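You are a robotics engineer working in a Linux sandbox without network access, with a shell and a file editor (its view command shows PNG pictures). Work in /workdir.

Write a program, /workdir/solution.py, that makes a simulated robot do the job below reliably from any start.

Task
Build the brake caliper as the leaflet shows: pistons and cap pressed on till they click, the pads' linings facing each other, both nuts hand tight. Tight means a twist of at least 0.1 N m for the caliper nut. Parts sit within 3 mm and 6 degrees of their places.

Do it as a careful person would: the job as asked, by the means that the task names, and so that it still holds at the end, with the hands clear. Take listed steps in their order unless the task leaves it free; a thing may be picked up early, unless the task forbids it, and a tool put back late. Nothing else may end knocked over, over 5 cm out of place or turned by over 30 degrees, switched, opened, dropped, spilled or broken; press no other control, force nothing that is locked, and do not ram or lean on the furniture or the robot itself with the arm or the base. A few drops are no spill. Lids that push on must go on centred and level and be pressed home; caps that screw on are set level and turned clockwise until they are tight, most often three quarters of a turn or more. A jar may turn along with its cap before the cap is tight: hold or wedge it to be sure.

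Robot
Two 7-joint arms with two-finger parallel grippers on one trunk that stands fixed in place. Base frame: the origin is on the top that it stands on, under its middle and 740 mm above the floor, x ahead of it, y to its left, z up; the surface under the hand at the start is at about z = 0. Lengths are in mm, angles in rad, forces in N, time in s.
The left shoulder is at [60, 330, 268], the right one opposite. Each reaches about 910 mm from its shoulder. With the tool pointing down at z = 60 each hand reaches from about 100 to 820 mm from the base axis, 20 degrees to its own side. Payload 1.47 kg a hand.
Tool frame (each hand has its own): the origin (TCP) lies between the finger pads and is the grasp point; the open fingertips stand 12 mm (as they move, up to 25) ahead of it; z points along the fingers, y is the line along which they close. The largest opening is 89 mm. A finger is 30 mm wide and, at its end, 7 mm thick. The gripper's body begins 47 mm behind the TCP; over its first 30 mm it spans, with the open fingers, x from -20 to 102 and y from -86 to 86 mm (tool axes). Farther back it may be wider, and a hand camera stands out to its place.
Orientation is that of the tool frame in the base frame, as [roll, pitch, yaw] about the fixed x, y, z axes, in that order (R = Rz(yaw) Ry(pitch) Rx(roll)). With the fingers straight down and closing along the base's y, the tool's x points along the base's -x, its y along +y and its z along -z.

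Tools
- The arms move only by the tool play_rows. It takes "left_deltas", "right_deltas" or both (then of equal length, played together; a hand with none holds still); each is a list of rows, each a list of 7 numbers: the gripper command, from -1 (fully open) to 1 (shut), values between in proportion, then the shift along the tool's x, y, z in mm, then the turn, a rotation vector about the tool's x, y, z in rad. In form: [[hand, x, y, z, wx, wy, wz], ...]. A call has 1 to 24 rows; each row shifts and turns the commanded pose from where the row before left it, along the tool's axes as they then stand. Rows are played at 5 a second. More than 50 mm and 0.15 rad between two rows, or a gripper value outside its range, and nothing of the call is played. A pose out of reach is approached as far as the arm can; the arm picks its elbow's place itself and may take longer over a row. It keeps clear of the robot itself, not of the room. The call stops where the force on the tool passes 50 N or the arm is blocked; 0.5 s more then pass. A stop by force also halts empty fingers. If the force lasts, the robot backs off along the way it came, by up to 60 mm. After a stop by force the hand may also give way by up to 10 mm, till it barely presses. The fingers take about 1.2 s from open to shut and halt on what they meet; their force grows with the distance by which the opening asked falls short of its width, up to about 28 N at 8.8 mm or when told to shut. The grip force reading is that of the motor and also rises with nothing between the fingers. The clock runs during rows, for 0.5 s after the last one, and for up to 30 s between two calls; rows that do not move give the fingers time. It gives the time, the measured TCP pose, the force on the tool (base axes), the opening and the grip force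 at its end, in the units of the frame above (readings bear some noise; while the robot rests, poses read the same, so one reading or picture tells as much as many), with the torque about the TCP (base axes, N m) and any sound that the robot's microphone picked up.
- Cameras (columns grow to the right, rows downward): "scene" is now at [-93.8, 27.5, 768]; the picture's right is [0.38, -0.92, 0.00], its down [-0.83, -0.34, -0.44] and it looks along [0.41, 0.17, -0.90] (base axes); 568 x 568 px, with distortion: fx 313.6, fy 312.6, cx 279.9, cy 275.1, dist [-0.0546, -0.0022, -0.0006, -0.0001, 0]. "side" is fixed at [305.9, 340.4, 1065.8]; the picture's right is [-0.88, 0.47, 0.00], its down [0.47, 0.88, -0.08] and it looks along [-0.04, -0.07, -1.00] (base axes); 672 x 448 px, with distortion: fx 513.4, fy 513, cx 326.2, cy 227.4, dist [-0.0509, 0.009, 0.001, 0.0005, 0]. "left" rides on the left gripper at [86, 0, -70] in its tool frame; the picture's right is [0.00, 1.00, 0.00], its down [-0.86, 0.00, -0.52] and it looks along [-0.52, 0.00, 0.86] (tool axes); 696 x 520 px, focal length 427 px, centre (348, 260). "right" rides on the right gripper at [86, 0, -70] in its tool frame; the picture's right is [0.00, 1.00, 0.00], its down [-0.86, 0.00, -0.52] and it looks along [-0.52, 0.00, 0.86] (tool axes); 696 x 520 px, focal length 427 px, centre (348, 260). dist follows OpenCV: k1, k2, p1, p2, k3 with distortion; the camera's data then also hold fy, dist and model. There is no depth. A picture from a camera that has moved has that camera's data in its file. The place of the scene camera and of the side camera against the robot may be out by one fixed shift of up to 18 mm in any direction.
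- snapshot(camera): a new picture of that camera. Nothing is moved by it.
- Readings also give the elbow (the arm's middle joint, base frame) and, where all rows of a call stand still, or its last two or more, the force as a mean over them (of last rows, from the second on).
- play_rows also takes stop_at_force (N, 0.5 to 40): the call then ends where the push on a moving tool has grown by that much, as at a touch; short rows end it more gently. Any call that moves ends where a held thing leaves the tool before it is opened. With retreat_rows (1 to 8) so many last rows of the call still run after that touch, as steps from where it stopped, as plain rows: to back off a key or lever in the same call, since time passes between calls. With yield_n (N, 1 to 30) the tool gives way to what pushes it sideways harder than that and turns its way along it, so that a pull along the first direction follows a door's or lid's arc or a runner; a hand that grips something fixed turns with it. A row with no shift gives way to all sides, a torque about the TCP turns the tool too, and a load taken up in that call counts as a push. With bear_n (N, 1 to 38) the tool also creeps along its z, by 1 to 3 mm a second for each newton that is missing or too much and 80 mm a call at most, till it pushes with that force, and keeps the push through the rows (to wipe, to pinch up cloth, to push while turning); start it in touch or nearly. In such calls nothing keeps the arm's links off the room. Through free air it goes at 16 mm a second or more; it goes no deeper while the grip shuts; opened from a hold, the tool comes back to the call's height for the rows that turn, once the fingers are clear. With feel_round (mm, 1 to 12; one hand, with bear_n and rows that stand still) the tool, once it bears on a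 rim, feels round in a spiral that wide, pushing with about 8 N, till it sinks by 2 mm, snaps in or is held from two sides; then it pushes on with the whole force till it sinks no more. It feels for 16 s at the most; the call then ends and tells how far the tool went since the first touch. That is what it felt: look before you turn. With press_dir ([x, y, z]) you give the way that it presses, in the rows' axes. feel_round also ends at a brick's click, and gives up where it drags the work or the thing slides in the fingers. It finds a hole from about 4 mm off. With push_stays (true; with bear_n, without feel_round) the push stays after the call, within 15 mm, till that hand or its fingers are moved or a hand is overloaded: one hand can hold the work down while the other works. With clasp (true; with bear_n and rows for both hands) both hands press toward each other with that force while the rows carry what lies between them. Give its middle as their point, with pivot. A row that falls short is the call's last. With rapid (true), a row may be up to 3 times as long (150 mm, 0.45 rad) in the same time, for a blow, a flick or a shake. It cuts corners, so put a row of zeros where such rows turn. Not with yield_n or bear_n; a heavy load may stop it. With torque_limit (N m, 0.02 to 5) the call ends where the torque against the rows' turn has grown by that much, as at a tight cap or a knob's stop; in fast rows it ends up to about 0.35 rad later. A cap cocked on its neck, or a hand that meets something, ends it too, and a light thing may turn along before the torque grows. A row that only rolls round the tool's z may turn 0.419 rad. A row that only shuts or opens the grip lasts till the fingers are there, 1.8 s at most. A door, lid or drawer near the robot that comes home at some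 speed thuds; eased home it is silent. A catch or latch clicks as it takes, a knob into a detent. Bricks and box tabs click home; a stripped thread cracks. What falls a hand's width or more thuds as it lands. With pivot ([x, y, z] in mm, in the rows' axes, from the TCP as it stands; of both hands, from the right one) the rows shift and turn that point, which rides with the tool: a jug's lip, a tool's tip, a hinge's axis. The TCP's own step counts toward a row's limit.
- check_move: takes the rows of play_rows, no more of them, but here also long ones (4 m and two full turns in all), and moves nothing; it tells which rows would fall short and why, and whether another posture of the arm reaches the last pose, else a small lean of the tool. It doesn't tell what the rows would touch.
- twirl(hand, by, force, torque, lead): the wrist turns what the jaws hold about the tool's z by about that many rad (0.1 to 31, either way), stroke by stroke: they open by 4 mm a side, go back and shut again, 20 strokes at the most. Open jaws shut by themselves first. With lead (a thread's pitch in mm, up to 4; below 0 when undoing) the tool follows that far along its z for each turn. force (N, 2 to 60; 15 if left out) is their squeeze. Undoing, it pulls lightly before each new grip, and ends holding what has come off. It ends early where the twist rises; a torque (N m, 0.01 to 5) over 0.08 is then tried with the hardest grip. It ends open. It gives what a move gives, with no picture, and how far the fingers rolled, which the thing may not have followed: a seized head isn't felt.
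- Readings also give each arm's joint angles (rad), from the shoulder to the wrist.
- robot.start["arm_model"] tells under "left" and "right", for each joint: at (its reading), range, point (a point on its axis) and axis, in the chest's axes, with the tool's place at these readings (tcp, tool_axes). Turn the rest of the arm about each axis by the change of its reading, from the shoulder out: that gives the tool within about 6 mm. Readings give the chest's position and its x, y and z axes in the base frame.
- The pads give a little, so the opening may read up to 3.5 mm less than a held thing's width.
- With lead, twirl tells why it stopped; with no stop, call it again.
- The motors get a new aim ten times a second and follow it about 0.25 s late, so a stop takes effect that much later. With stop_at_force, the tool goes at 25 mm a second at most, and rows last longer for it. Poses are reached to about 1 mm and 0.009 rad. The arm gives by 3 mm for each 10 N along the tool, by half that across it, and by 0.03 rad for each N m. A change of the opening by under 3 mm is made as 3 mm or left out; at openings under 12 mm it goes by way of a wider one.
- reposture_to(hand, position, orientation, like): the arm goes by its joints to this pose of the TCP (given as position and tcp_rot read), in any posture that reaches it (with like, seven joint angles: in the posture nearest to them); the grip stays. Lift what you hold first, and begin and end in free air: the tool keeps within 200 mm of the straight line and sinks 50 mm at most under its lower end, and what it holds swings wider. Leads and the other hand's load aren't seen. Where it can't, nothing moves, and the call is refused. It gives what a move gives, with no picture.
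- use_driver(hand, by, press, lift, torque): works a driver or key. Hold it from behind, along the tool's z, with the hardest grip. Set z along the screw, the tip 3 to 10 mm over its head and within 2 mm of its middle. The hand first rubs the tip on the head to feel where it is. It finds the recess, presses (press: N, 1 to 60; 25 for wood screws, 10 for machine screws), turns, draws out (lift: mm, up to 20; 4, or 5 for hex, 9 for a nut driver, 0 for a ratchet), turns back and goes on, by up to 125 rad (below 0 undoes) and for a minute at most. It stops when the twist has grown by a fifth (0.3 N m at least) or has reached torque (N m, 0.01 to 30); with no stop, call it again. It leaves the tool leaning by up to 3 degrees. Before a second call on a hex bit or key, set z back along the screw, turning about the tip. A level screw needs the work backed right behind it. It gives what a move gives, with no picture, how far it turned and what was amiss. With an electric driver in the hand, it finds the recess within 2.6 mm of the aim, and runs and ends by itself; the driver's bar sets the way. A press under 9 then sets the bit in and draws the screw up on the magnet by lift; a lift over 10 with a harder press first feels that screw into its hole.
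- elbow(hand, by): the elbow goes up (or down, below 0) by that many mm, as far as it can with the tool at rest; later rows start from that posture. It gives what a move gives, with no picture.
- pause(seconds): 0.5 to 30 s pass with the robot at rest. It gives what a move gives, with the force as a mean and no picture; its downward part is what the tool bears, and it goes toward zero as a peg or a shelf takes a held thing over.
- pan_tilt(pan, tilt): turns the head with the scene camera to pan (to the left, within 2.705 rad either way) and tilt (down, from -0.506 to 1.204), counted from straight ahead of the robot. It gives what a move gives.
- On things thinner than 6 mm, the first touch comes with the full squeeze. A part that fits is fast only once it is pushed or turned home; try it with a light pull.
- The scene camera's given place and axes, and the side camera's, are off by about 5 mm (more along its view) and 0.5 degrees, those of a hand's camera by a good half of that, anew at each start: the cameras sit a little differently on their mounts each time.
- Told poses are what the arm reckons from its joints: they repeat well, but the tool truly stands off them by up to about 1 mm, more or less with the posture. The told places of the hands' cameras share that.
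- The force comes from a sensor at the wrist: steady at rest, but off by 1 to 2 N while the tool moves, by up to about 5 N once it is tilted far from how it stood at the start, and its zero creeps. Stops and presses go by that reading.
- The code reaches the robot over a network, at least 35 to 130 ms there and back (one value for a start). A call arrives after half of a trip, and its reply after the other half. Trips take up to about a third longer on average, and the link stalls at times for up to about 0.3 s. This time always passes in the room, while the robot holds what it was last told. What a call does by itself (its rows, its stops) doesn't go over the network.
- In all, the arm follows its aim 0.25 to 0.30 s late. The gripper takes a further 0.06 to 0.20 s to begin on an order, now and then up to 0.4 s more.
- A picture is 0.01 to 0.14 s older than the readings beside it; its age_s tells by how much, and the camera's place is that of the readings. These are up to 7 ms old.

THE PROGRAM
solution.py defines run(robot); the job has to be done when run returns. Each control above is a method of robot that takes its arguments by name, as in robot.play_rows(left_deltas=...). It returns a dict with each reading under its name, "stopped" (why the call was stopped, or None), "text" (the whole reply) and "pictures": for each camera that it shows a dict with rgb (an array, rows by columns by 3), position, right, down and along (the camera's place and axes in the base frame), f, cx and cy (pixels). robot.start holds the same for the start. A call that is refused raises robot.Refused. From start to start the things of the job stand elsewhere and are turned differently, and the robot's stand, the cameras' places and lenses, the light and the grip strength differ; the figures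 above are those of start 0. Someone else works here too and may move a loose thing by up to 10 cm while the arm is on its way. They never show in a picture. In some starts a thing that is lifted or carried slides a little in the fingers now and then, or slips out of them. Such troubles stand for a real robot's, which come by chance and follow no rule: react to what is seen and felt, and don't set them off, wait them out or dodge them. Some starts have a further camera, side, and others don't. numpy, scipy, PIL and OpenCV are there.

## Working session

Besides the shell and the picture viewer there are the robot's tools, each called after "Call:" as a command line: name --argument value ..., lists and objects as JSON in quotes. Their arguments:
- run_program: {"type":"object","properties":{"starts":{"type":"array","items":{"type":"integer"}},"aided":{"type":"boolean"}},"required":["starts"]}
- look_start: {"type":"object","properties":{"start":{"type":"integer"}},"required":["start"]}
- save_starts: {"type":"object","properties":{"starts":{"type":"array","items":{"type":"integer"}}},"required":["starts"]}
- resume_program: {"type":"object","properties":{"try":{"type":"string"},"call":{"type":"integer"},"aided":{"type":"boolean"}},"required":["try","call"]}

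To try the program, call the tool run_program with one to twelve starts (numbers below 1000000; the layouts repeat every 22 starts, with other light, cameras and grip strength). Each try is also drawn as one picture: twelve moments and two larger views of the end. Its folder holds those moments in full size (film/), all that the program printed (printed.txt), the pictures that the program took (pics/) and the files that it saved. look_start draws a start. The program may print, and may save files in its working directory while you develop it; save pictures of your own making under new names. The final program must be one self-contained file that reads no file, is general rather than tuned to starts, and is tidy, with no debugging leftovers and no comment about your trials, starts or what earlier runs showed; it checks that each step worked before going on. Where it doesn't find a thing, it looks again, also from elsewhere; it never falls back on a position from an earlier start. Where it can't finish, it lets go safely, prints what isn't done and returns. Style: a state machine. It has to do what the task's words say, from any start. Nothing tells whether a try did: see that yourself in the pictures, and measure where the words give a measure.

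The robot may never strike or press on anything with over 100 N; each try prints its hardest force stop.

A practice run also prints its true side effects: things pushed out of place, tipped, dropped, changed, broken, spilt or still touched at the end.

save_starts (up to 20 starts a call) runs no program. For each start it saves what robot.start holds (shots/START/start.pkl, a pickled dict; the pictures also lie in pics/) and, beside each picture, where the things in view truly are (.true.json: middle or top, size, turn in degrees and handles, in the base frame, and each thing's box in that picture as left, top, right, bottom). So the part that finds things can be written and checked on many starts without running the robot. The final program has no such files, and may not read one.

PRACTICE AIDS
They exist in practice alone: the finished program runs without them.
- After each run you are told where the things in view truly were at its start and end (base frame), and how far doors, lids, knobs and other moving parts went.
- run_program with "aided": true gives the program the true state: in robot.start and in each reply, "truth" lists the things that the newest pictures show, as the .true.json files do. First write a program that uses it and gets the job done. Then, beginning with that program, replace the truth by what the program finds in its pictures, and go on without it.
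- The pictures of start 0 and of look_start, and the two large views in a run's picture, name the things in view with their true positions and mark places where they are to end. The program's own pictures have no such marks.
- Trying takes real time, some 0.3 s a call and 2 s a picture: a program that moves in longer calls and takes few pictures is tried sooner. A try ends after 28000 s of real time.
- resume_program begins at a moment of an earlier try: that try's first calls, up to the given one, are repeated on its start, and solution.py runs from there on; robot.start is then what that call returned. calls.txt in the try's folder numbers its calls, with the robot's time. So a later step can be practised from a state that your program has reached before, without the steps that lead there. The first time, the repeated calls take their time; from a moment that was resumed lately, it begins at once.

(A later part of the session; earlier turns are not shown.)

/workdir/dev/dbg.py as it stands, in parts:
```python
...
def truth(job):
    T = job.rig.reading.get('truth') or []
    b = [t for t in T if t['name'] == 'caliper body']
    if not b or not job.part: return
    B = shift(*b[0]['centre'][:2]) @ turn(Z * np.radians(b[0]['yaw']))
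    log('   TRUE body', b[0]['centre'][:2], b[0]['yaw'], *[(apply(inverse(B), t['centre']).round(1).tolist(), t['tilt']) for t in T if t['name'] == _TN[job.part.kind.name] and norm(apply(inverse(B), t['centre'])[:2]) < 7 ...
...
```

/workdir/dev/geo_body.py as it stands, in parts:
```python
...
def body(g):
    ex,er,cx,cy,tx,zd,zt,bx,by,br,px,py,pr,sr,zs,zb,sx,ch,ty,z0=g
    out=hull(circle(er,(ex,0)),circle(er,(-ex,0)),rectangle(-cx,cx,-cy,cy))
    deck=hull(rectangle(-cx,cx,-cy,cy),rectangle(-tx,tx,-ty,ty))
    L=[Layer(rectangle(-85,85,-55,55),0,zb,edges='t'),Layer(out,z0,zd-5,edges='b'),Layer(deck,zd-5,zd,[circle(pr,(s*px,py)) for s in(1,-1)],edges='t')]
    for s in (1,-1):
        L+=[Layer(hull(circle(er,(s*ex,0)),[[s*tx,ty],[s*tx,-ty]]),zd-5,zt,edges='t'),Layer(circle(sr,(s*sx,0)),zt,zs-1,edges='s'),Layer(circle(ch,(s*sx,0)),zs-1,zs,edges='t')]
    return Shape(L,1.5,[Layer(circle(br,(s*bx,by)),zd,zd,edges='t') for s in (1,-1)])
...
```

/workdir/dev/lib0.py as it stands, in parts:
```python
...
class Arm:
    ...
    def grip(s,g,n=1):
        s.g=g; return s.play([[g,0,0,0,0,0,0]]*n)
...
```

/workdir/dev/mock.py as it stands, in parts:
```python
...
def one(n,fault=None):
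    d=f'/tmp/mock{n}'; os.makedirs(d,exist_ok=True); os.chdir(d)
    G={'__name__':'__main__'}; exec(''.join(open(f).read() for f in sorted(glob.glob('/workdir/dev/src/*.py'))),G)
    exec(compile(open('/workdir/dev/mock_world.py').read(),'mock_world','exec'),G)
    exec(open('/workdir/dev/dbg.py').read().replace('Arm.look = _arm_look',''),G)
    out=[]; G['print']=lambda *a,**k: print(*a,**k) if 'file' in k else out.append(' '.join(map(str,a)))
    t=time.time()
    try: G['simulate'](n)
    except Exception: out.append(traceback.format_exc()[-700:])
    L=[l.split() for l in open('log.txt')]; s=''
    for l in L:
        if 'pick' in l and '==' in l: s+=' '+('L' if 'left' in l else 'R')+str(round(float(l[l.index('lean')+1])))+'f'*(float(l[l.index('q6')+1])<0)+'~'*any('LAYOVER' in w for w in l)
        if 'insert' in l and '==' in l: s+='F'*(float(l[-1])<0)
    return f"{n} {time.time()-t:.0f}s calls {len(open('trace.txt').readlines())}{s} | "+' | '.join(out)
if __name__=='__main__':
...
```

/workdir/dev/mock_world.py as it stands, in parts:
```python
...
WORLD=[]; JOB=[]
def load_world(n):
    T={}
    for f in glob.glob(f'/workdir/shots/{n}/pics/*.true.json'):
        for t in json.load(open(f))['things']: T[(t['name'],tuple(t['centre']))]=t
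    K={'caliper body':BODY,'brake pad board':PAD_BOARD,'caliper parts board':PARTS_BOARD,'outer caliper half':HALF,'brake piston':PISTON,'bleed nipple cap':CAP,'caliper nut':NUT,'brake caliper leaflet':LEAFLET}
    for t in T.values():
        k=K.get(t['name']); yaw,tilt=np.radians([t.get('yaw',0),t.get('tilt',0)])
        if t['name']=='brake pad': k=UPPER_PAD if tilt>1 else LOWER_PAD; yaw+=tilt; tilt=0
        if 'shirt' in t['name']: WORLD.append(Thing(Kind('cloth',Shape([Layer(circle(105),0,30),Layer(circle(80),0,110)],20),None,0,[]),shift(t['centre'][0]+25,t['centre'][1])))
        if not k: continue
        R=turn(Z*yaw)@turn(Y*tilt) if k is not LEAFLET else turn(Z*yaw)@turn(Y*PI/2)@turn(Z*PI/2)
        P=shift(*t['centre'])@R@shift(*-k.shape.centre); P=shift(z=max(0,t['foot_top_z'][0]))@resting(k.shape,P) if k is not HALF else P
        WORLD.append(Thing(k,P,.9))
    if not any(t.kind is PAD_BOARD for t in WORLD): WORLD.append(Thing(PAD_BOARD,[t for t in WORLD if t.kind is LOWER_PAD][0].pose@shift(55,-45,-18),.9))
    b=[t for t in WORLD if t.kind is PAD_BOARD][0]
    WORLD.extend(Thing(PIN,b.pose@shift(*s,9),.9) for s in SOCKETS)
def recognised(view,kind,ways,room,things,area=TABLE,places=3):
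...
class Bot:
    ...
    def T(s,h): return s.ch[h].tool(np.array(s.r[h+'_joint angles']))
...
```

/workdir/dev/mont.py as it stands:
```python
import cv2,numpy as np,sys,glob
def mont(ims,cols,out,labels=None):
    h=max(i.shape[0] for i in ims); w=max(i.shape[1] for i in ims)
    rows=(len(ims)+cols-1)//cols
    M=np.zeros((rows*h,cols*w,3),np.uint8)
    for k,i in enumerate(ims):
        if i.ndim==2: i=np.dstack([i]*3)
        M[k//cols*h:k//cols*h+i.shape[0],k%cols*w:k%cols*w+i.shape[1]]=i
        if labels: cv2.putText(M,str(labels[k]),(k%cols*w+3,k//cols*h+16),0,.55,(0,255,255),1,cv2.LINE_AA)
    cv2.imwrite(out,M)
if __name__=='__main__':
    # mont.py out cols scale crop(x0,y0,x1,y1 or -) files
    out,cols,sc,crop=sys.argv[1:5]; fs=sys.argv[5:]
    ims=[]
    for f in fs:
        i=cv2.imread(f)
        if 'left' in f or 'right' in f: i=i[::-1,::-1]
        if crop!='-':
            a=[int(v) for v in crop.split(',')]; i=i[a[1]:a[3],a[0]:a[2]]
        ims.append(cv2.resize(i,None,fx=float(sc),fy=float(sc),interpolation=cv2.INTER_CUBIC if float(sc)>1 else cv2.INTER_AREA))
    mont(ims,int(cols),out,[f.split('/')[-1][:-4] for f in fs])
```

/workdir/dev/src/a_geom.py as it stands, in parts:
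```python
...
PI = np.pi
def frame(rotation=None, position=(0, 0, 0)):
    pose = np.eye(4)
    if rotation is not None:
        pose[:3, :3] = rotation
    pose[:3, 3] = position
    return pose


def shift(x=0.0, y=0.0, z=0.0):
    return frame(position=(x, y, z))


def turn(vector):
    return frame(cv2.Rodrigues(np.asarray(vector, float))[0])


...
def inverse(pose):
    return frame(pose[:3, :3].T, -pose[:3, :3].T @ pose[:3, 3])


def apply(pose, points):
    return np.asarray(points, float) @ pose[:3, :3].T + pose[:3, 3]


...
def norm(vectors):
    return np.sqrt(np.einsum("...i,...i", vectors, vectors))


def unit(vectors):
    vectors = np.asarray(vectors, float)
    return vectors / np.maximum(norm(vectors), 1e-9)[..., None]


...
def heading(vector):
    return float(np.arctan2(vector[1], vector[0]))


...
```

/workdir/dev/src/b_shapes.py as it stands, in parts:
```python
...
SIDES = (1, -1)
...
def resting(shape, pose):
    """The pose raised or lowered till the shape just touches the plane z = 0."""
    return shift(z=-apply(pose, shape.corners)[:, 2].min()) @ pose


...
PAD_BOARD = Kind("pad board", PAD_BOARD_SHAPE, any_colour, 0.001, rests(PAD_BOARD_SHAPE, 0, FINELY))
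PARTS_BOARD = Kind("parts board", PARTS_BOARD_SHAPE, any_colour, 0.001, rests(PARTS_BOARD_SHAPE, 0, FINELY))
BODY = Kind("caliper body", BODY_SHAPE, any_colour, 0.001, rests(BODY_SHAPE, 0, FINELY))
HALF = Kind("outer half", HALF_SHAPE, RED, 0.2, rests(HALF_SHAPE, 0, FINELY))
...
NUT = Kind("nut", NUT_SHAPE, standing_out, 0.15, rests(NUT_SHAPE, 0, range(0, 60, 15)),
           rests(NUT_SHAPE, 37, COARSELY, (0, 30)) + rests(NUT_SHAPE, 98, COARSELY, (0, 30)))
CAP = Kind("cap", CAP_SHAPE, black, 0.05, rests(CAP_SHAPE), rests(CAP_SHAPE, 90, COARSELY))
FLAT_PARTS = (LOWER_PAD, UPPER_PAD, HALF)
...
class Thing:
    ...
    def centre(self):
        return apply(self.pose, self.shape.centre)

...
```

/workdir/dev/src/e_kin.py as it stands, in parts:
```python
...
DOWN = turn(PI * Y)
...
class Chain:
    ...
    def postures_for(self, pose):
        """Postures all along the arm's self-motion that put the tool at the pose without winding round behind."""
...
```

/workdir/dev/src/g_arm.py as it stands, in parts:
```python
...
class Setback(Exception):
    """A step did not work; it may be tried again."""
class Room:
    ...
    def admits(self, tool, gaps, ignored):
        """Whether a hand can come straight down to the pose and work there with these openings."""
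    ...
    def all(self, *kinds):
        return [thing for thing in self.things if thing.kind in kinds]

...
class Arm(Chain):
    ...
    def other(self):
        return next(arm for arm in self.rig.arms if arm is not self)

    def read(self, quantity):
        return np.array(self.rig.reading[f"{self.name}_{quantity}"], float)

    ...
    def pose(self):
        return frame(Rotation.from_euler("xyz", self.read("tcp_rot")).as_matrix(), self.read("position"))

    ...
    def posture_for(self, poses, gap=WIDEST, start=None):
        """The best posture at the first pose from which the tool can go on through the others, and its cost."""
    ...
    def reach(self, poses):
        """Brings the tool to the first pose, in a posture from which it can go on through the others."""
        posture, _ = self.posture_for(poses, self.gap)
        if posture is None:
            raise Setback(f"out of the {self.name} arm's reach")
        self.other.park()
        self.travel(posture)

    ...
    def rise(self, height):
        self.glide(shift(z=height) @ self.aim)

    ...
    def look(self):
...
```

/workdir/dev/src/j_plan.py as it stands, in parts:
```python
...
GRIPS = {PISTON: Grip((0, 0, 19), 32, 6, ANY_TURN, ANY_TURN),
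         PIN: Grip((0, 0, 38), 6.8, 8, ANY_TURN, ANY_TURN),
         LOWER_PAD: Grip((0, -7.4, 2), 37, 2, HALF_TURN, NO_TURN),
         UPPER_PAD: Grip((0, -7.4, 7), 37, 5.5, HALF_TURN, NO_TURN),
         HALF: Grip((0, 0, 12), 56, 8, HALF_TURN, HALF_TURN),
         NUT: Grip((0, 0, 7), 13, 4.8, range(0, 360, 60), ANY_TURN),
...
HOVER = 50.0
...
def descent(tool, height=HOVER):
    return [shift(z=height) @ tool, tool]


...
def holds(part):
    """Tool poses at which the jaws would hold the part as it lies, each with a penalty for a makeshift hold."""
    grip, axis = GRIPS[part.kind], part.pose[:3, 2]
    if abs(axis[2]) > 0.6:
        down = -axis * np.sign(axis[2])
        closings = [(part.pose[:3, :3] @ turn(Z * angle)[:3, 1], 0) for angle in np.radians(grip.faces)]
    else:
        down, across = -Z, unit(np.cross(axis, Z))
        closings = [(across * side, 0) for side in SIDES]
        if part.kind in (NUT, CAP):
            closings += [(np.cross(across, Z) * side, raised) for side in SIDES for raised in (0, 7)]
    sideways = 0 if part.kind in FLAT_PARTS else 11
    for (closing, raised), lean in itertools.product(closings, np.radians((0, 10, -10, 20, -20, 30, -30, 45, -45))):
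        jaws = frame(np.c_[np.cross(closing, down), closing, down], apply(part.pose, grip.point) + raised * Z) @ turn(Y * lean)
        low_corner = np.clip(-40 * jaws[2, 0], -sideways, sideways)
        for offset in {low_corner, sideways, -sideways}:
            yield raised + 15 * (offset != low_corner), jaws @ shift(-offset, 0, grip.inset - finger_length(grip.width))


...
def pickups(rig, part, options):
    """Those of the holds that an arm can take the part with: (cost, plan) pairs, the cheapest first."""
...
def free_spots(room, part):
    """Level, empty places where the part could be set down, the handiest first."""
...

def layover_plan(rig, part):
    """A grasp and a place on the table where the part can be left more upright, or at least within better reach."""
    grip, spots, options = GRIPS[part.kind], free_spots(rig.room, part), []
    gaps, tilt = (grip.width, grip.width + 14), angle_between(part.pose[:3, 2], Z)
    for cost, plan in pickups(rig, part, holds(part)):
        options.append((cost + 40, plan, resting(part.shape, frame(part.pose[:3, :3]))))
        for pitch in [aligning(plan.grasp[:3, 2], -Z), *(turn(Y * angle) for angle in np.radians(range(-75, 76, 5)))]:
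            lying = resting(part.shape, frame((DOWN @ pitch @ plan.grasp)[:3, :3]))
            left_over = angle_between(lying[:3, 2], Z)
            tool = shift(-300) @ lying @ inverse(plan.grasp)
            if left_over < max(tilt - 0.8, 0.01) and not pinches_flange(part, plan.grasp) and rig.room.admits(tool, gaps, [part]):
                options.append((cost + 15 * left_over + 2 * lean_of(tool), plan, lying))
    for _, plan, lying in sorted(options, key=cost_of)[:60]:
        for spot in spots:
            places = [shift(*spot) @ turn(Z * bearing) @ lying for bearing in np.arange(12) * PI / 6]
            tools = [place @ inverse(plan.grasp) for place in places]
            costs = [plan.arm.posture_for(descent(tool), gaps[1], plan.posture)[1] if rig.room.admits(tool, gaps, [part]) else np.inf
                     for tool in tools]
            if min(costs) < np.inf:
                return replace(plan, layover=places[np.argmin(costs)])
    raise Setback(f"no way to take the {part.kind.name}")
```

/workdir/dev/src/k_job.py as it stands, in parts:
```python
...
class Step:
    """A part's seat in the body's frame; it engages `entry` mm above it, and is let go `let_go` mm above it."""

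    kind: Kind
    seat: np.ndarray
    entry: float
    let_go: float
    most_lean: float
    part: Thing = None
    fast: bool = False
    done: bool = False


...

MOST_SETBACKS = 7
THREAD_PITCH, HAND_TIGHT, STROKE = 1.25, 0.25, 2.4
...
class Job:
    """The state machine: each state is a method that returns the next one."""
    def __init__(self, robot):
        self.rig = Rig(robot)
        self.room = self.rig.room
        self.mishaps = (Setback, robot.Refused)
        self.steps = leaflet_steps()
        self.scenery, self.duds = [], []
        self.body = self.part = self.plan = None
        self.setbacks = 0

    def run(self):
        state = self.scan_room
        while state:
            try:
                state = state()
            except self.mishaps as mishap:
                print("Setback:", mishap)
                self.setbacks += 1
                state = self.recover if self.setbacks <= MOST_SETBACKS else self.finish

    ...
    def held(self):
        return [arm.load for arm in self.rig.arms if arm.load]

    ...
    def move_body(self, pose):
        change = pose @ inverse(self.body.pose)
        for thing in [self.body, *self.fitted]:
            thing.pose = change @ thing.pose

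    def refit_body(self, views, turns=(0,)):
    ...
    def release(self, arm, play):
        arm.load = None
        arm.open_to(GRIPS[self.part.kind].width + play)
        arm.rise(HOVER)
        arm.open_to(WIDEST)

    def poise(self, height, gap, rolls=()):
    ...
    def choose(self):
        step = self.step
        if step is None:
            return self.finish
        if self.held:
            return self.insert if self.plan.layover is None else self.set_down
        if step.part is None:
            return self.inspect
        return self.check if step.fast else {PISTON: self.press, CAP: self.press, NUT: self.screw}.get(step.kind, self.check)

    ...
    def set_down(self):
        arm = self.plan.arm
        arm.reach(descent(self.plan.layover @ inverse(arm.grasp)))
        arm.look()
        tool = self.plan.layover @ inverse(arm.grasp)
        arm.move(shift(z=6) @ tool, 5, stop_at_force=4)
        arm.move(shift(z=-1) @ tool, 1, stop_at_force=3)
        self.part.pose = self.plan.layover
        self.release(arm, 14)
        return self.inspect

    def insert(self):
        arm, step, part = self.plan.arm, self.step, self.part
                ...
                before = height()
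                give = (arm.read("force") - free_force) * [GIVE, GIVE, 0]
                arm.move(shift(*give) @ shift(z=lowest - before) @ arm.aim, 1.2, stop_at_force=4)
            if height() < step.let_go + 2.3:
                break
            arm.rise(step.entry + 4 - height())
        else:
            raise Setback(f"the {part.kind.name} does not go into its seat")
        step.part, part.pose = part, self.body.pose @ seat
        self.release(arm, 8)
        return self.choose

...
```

```bash
cd /workdir && for n in 8 9 10; do echo "-- $n"; tail -4 /tmp/mock$n/log.txt | sed 's/  */ /g' | cut -c1-150; tail -1 /tmp/mock$n/trace.txt | cut -c1-150; done; ls -la --time-style=full-iso /tmp/mock{8,9,10}/trace.txt; cat /tmp/mock.txt | tail -3 | cut -c1-200; grep -a -B6 -m1 '!!' /tmp/mock9/log.txt | cut -c1-150; free -m
```

```text
-- 8
1271 release [ 0.01 0. -0.98 -0. -0. 0. ] F [0. 0. 0.]
1274 == set_down cap cpu0
1278 pinned cap [ 0.03 -0.01 -0.98] tilt 0.02 0.9
1278 == inspect cap cpu0 [ 320.03 -100.01 5.52] tilt 0.0 score 0.9
1278.0 pause right {'seconds': 0.5} [358.53, -314.96, 360.15] F [0.0, 0.0, 0.0] M [0.0, 0.0, 0.0] gap 88.9 0   
-- 9
510 grasp [0. 0. 0. 0. 0. 0.] 0.9 
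512 grasp [0. 0. 0. 0. 0. 0.] 0.9 
512 !! refit_body Setback('the body is not where it was')
515 == finish nut cpu0
515.0 reposture_to left {} [-200.84, 688.32, 245.74] F [0.0, 0.0, 0.0] M [0.0, 0.0, 0.0] gap 13 20   
-- 10
959 release [-0.01 0.02 -0.99 0. 0. 0. ] F [0. 0. 0.]
962 == set_down cap cpu0
966 pinned cap [-0.04 -0.04 -0.99] tilt 0.18 0.9
966 == inspect cap cpu0 [219.94 -20.05 14.51] tilt 0.0 score 0.9
966.0 pause right {'seconds': 0.5} [358.53, -315.16, 360.05] F [0.0, 0.0, 0.0] M [0.0, 0.0, 0.0] gap 88.9 0   
-rw-r--r-- 1 agent agent 101818 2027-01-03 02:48:23.688151346 +0000 /tmp/mock10/trace.txt
-rw-r--r-- 1 agent agent 134879 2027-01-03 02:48:29.720151075 +0000 /tmp/mock8/trace.txt
-rw-r--r-- 1 agent agent  54315 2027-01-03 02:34:38.540188402 +0000 /tmp/mock9/trace.txt
0 63s calls 567 L0 L10 L20 L30 L0 L0 L11 L0 | Setback: the fingers missed the nut | Setback: the fingers missed the nut | Setback: the fingers missed the nut | Setback: the fingers missed the nut | Se
4 49s calls 476 R0 R0 R10 R10 L0 L0 R8 | Setback: no way to take the nut | Setback: no way to take the nut | Setback: no way to take the nut | Setback: no way to take the nut | Setback: no way to take
7 50s calls 382 R10 R0 R10 R10 R0 R0 R0 L0 L20 L0 | The caliper is built.
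339    pinned nut [ 0.01 -0.11 -3.92] tilt 37.01 0.9
339 == inspect nut cpu0 [ 263.63 -140.11   14.99] tilt 0.0 score 0.9
346 == pick nut cpu4 left [ 0.    0.   27.44] lean 0.01 gap 13.0 20.0 q6 0.77 
348    grasp [0. 0. 0. 0. 0. 0.] 0.9 
348    body [0. 0. 0. 0. 0. 0.] z 0.0 0.1 
350    grasp [0. 0. 0. 0. 0. 0.] 0.9 
350 !! refit_body Setback('the body is not where it was')
               total        used        free      shared  buff/cache   available
Mem:            3984         308        3621          13         275        3676
Swap:              0           0           0
```

```bash
cd /workdir && python3 - <<'E'
def sub(f,a,b):
    s=open(f).read(); assert s.count(a)==1,(f,a,s.count(a)); open(f,'w').write(s.replace(a,b))
f='dev/src/k_job.py'
sub(f,'''        change = pose @ inverse(self.body.pose)
        for thing in [self.body, *self.fitted]:
            thing.pose = change @ thing.pose
''','''        self.body.pose = pose
        for step in self.steps:
            if step.part:
                step.part.pose = pose @ step.seat
''')
sub(f,'step.part, part.pose = part, self.body.pose @ seat','step.part, part.pose = part, self.body.pose @ step.seat')
sub(f,'''    fast: bool = False
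''','''    layovers: int = 0
    fast: bool = False
''')
sub(f,'''        self.release(arm, 14)
        return self.inspect
''','''        self.release(arm, 14)
        self.step.layovers += 1
        return self.inspect if self.step.layovers <= MOST_LAYOVERS and self.setbacks <= MOST_SETBACKS else self.finish
''')
sub(f,'MOST_SETBACKS = 7','MOST_SETBACKS, MOST_LAYOVERS = 7, 6')
sub(f,'state = self.recover if self.setbacks <= MOST_SETBACKS else self.finish','state = self.recover if self.setbacks <= MOST_SETBACKS + 2 * len(self.held) else self.finish')
sub(f,'''            return self.insert if self.plan.layover is None else self.set_down
''','''            stuck = self.setbacks > min(self.setbacks_at_pick + 2, MOST_SETBACKS)
            return self.set_down if stuck or self.plan.layover is not None else self.insert
''')
sub(f,'self.setbacks = 0\n\n    def run','self.setbacks = self.setbacks_at_pick = 0\n\n    def run')
sub(f,'''        arm.rise(HOVER)
        return self.choose
''','''        self.setbacks_at_pick = self.setbacks
        arm.rise(HOVER)
        return self.choose
''')
sub(f,'''        arm = self.plan.arm
        arm.reach(descent(self.plan.layover @ inverse(arm.grasp)))
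        arm.look()
        tool = self.plan.layover @ inverse(arm.grasp)
''','''        arm, part, place = self.plan.arm, self.part, self.plan.layover
        if place is None or self.setbacks > self.setbacks_at_pick:
            place = place_for(arm, arm.grasp, part, part.pose if place is None else place, free_spots(self.room, part))
        if place is None:
            raise Setback(f"no place to put the {part.kind.name} down")
        arm.reach(descent(place @ inverse(arm.grasp)))
        arm.look()
        tool = place @ inverse(arm.grasp)
''')
sub(f,'self.part.pose = self.plan.layover','part.pose = place')
f='dev/src/j_plan.py'; s=open(f).read()
a=s.index('    for _, plan, lying in sorted(options'); b=s.index('    raise Setback(f"no way to take')
s=s[:a]+'''    for _, plan, lying in sorted(options, key=cost_of)[:60]:
        place = place_for(plan.arm, plan.grasp, part, lying, spots, plan.posture)
        if place is not None:
            return replace(plan, layover=place)
'''+s[b:]
s=s.replace('def layover_plan(','''def place_for(arm, grasp, part, lying, spots, start=None):
    """A pose at one of the spots, tilted like `lying`, in which the arm can leave a part so held."""
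    gaps = GRIPS[part.kind].width + np.array([0, 14])
    for spot in spots:
        places = [shift(*spot) @ turn(Z * bearing) @ resting(part.shape, frame(lying[:3, :3])) for bearing in np.arange(12) * PI / 6]
        tools = [place @ inverse(grasp) for place in places]
        costs = [arm.posture_for(descent(tool), gaps[1], start)[1] if arm.room.admits(tool, gaps, [part]) else np.inf for tool in tools]
        if min(costs) < np.inf:
            return places[np.argmin(costs)]
    return None


def layover_plan(''')
s=s.replace('plan, resting(part.shape, frame(part.pose[:3, :3]))))','plan, part.pose))')
a=s.index('    if abs(axis[2]) > 0.6:'); b=s.index('        jaws = frame(')
s=s[:a]+'''    across, stances = unit(np.cross(axis, Z)), []
    if abs(axis[2]) > 0.6:
        stances += [(-axis * np.sign(axis[2]), part.pose[:3, :3] @ turn(Z * angle)[:3, 1], 0) for angle in np.radians(grip.faces)]
    if abs(axis[2]) < 0.95 and part.kind not in FLAT_PARTS:
        stances += [(-Z, across * side, 0) for side in SIDES]
    if abs(axis[2]) < 0.3 and part.kind in (NUT, CAP):
        stances += [(-Z, np.cross(across, Z) * side, raised) for side in SIDES for raised in (0, 7)]
    sideways = 0 if part.kind in FLAT_PARTS else 11
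    for (down, closing, raised), lean in itertools.product(stances, np.radians((0, 10, -10, 20, -20, 30, -30, 45, -45))):
'''+s[b:]
open(f,'w').write(s)
f='dev/mock_world.py'
sub(f,'tip)<14','tip)<19')
sub(f,"    b=[t for t in WORLD if t.kind is PAD_BOARD][0]\n","""    b=[t for t in WORLD if t.kind is PARTS_BOARD][0]
    for t in WORLD:
        if t.kind is NUT and .6<t.pose[2,2]<.9:
            l=apply(inverse(b.pose),t.centre)[:2]; i=np.argmax(abs(l)-[95,90]); c=t.centre
            t.pose=shift(*c)@turn(Z*heading(b.pose[:3,i]*np.sign(l[i])))@turn(Y*np.arccos(t.pose[2,2]))@turn(Z*n)@shift(z=-6)
    b=[t for t in WORLD if t.kind is PAD_BOARD][0]
""")
sub('dev/mock.py','p.imap(','p.imap_unordered(')
sub('dev/mock.py',"' | '.join(out)","' | '.join(f'{k} x{len(list(g))}' for k,g in __import__('itertools').groupby(out))")
E
nohup python3 dev/mock.py 0 4 8 9 10 12 18 3 11 14 16 17 1 2 5 6 13 15 20 21 > /tmp/mock.txt 2>&1 &
sleep 400; cut -c1-250 /tmp/mock.txt
```

```text
4 47s calls 418 R0 R0 R10 R10 L0 L0 R8 R29 R30~ R0~ R0 R0 | The caliper is built. x1
8 0s calls 0 | Traceback (most recent call last):
  File "/workdir/dev/mock.py", line 12, in one
    try: G['simulate'](n)
         ~~~~~~~~~~~~~^^^
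  File "mock_world", line 88, in simulate
  File "mock_world", line 17, in load_world
IndexError: list index out of range
 x1
0 76s calls 407 L0 L10 L20 L30 L0 L0 L11 L0 R20~ L10~ L0 L0 | The caliper is built. x1
9 63s calls 415 R10 R0 R10 R10 L0 L0 R8 L0 L10~ L0~ L0 L0 | The caliper is built. x1
10 88s calls 502 L10 L20 L20 L30 L0F R10 R0 R0 L10~ L0~ R0 L0 | The caliper is built. x1
18 0s calls 0 | Traceback (most recent call last):
  File "/workdir/dev/mock.py", line 12, in one
    try: G['simulate'](n)
         ~~~~~~~~~~~~~^^^
  File "mock_world", line 88, in simulate
  File "mock_world", line 17, in load_world
IndexError: list index out of range
 x1
12 88s calls 525 R0 R0 R10 R10 R0 L0 R8 L10 | Setback: no way to take the nut x8 | Not done: nut, cap x1
3 61s calls 369 R10 R0 R10 R10 R0 R0 R7 R0 L0 R30 | The caliper is built. x1
14 36s calls 369 L0 L0 L10 L10 L0 L0 L0 L0 R35 R0 | The caliper is built. x1
11 64s calls 477 L0 L10 L20 L20 L0 L0 L12 | Setback: no way to take the nut x8 | Not done: nut, nut, cap x1
17 0s calls 0 | Traceback (most recent call last):
  File "/workdir/dev/mock.py", line 12, in one
    try: G['simulate'](n)
         ~~~~~~~~~~~~~^^^
  File "mock_world", line 88, in simulate
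  File "mock_world", line 17, in load_world
IndexError: list index out of range
 x1
1 49s calls 490 L0F L10 L20 L30 L0F L10 L2 R0 | Setback: out of the left arm's reach x8 | Not done: nut, nut, cap x1
16 59s calls 521 L0 L10 L20 L20 L0 L0 L11 L0 L10~ R0~ R10 | Setback: out of the left arm's reach x8 | Not done: nut, cap x1
2 38s calls 377 L0 L10 L20 L20 L0 L0 L0 R0 R0 R0 | The caliper is built. x1
```

```bash
cd /workdir && sleep 100; tail -6 /tmp/mock.txt | cut -c1-200; python3 - <<'E'
f='dev/mock_world.py'; s=open(f).read()
s=s.replace("    K={'caliper body'","""    for f in glob.glob(f'/workdir/runs/*_start{n+110}/truth.pkl'):
        for t in pickle.load(open(f,'rb'))[0]:
            if not any(k[0]==t['name'] and norm(np.subtract(k[1],t['centre']))<8 for k in T): T[(t['name'],tuple(t['centre']))]=t
    K={'caliper body'""",1)
open(f,'w').write(s)
E
cat > dev/setup_mock.py <<'E'
import sys; sys.path.insert(0,'/workdir/dev')
import common
exec(open('/workdir/dev/mock_world.py').read(),common.__dict__)
from common import *
def setup(n):
    WORLD.clear(); load_world(n); job=Job(Bot(n)); job.room.things=[t for t in WORLD if t.kind not in (HALF,)]; job.body=job.room.all(BODY)[0]
    b=job.room.all(PAD_BOARD)[0]; job.room.back,job.room.right=b.centre[0]+405,min(b.centre[1]-905,-480)
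    for a in job.rig.arms: job.rig.reading[a.name+'_joint angles']=a.parked
    return job
def why(arm,pose,gap):
    q=arm.postures_for(pose)
    if len(q)==0: return 'no ik'
    p=arm.parts(q,arm.other.parked,gap,-100); i=p.min(1).argmax(); return f"{p[i].min():.0f}@{p[i].argmin()}"+'f'*int(q[i,5]<0)
E
cat > /tmp/t6.py <<'E'
import sys; sys.path.insert(0,'/workdir/dev')
from setup_mock import *
for n in (1,16):
    job=setup(n)
    for st in job.steps[7:9]:
        p=apply(job.body.pose@st.seat,26*Z); print(n,p)
        for a in job.rig.arms: print('  ',[why(a,shift(*p)@turn(Z*b*PI/4)@DOWN,25) for b in range(8)])
for n in (11,12):
    job=setup(n)
    for part in job.room.all(NUT):
        H=[(p,t) for p,t in holds(part) if job.room.admits(t,(13,21),[part])]
        print(n,part.centre,part.pose[:3,2],len(H),len(pickups(job.rig,part,H)),len(free_spots(job.room,part)),sorted({why(a,t,22) for _,t in H for a in job.rig.arms}-{'no ik'},key=lambda s:-float(s.split('@')[0]))[:6])
E
python3 /tmp/t6.py
```

```text
5 88s calls 556 L0 L10F L20 L20 L0F R10 R17 R0 | Setback: no way to take the nut x8 | Not done: nut, cap x1
6 59s calls 388 L0 L10 L20 L20 L0 L0 L6 L0 R0 R0 | The caliper is built. x1
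13 49s calls 369 R0 R0 R10 R10 L0 L0 L11 L0 L0 L0 | The caliper is built. x1
15 63s calls 385 L0 L20 L20 L20 L0 L0 R0 L0 L0 L0 | The caliper is built. x1
20 59s calls 374 R10 R0 R10 R10 R0 R0 L9 L10 L0 L0 | The caliper is built. x1
21 73s calls 493 L0F L10 L20 L20 L0F R10 | Setback: no way to take the outer half x8 | Not done: outer half, nut, nut, cap x1
1 [155.03 221.01 132.  ]
   ['10@2f', '5@2f', '11@2f', '4@2f', '10@2f', '5@2f', '3@2f', '-39@2f']
   ['12@4', '2@4', '14@4', '1@4', '18@4', '2@4', '-11@4', '-42@4']
1 [268.97 224.99 132.  ]
   ['38@0', '38@0', '38@0f', '38@0f', '38@0f', '38@0f', '38@0f', '38@0']
   ['38@0', '38@0', '38@0', '38@0', '38@0', '38@0', '38@0', '33@4']
16 [270.14 160.64 132.  ]
   ['38@0', '38@0f', '38@0', '38@0', '38@0', '38@0', '38@0', '38@0']
   ['38@0', '38@0', '38@0', '38@0', '38@0', '38@0', '38@0', '38@0']
16 [193.86 245.36 132.  ]
   ['0@2', '20@2f', '24@2f', '13@2f', '24@2f', '20@2f', '24@2f', '-22@2f']
   ['-3@4', '15@4', '18@4', '9@4', '18@4', '15@4', '4@4', '-25@4']
11 [ 144.   -119.      9.91] [ 0.  -0.6  0.8] 44 42 12 ['38@6', '38@0', '38@0f', '38@6f', '36@4', '30@6']
11 [125. -61.   6.] [0. 0. 1.] 0 0 12 []
12 [ 156. -221.   15.] [0. 0. 1.] 53 33 12 ['36@7f', '34@4', '26@2f', '23@4', '23@2f', '20@4']
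12 [ 133.   -254.      8.58] [ 0.98  0.   -0.21] 37 0 12 ['1@2f', '-1@2f', '-2@2f', '-2@4', '-3@2f', '-4@4f']
```

```bash
cd /workdir && ls dev dev/src runs | head -100 && wc -l dev/src/*.py
```

```text
dev:
armover.py
ba.py
build.sh
carve.py
common.py
dbg.py
exp_margin.py
exp_refuse.py
exp_survey.py
geo_body.py
geo_fing.py
geo_pad.py
geo_parts.py
joint.py
lib0.py
m14.pkl
mock.py
mock_world.py
mont.py
setup_mock.py
src
t_survey.py

dev/src:
a_geom.py
b_shapes.py
c_vision.py
e_kin.py
f_camera.py
g_arm.py
h_find.py
j_plan.py
k_job.py

runs:
003_start3
004_start3
005_start3
006_start14
007_start0
008_start0
009_start4
010_start110
010_start111
010_start112
010_start113
010_start115
010_start116
010_start117
010_start118
010_start119
010_start120
010_start121
011_start122
011_start123
011_start124
011_start125
011_start126
011_start127
011_start128
011_start129
011_start130
011_start131
012_start0
013_start19
014_start1
014_start13
014_start19
015_start1
015_start19
016_start1
017_start1
018_start3
019_start3
  194 dev/src/a_geom.py
  140 dev/src/b_shapes.py
  186 dev/src/c_vision.py
  140 dev/src/e_kin.py
   51 dev/src/f_camera.py
  267 dev/src/g_arm.py
  126 dev/src/h_find.py
  194 dev/src/j_plan.py
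  355 dev/src/k_job.py
 1653 total
```

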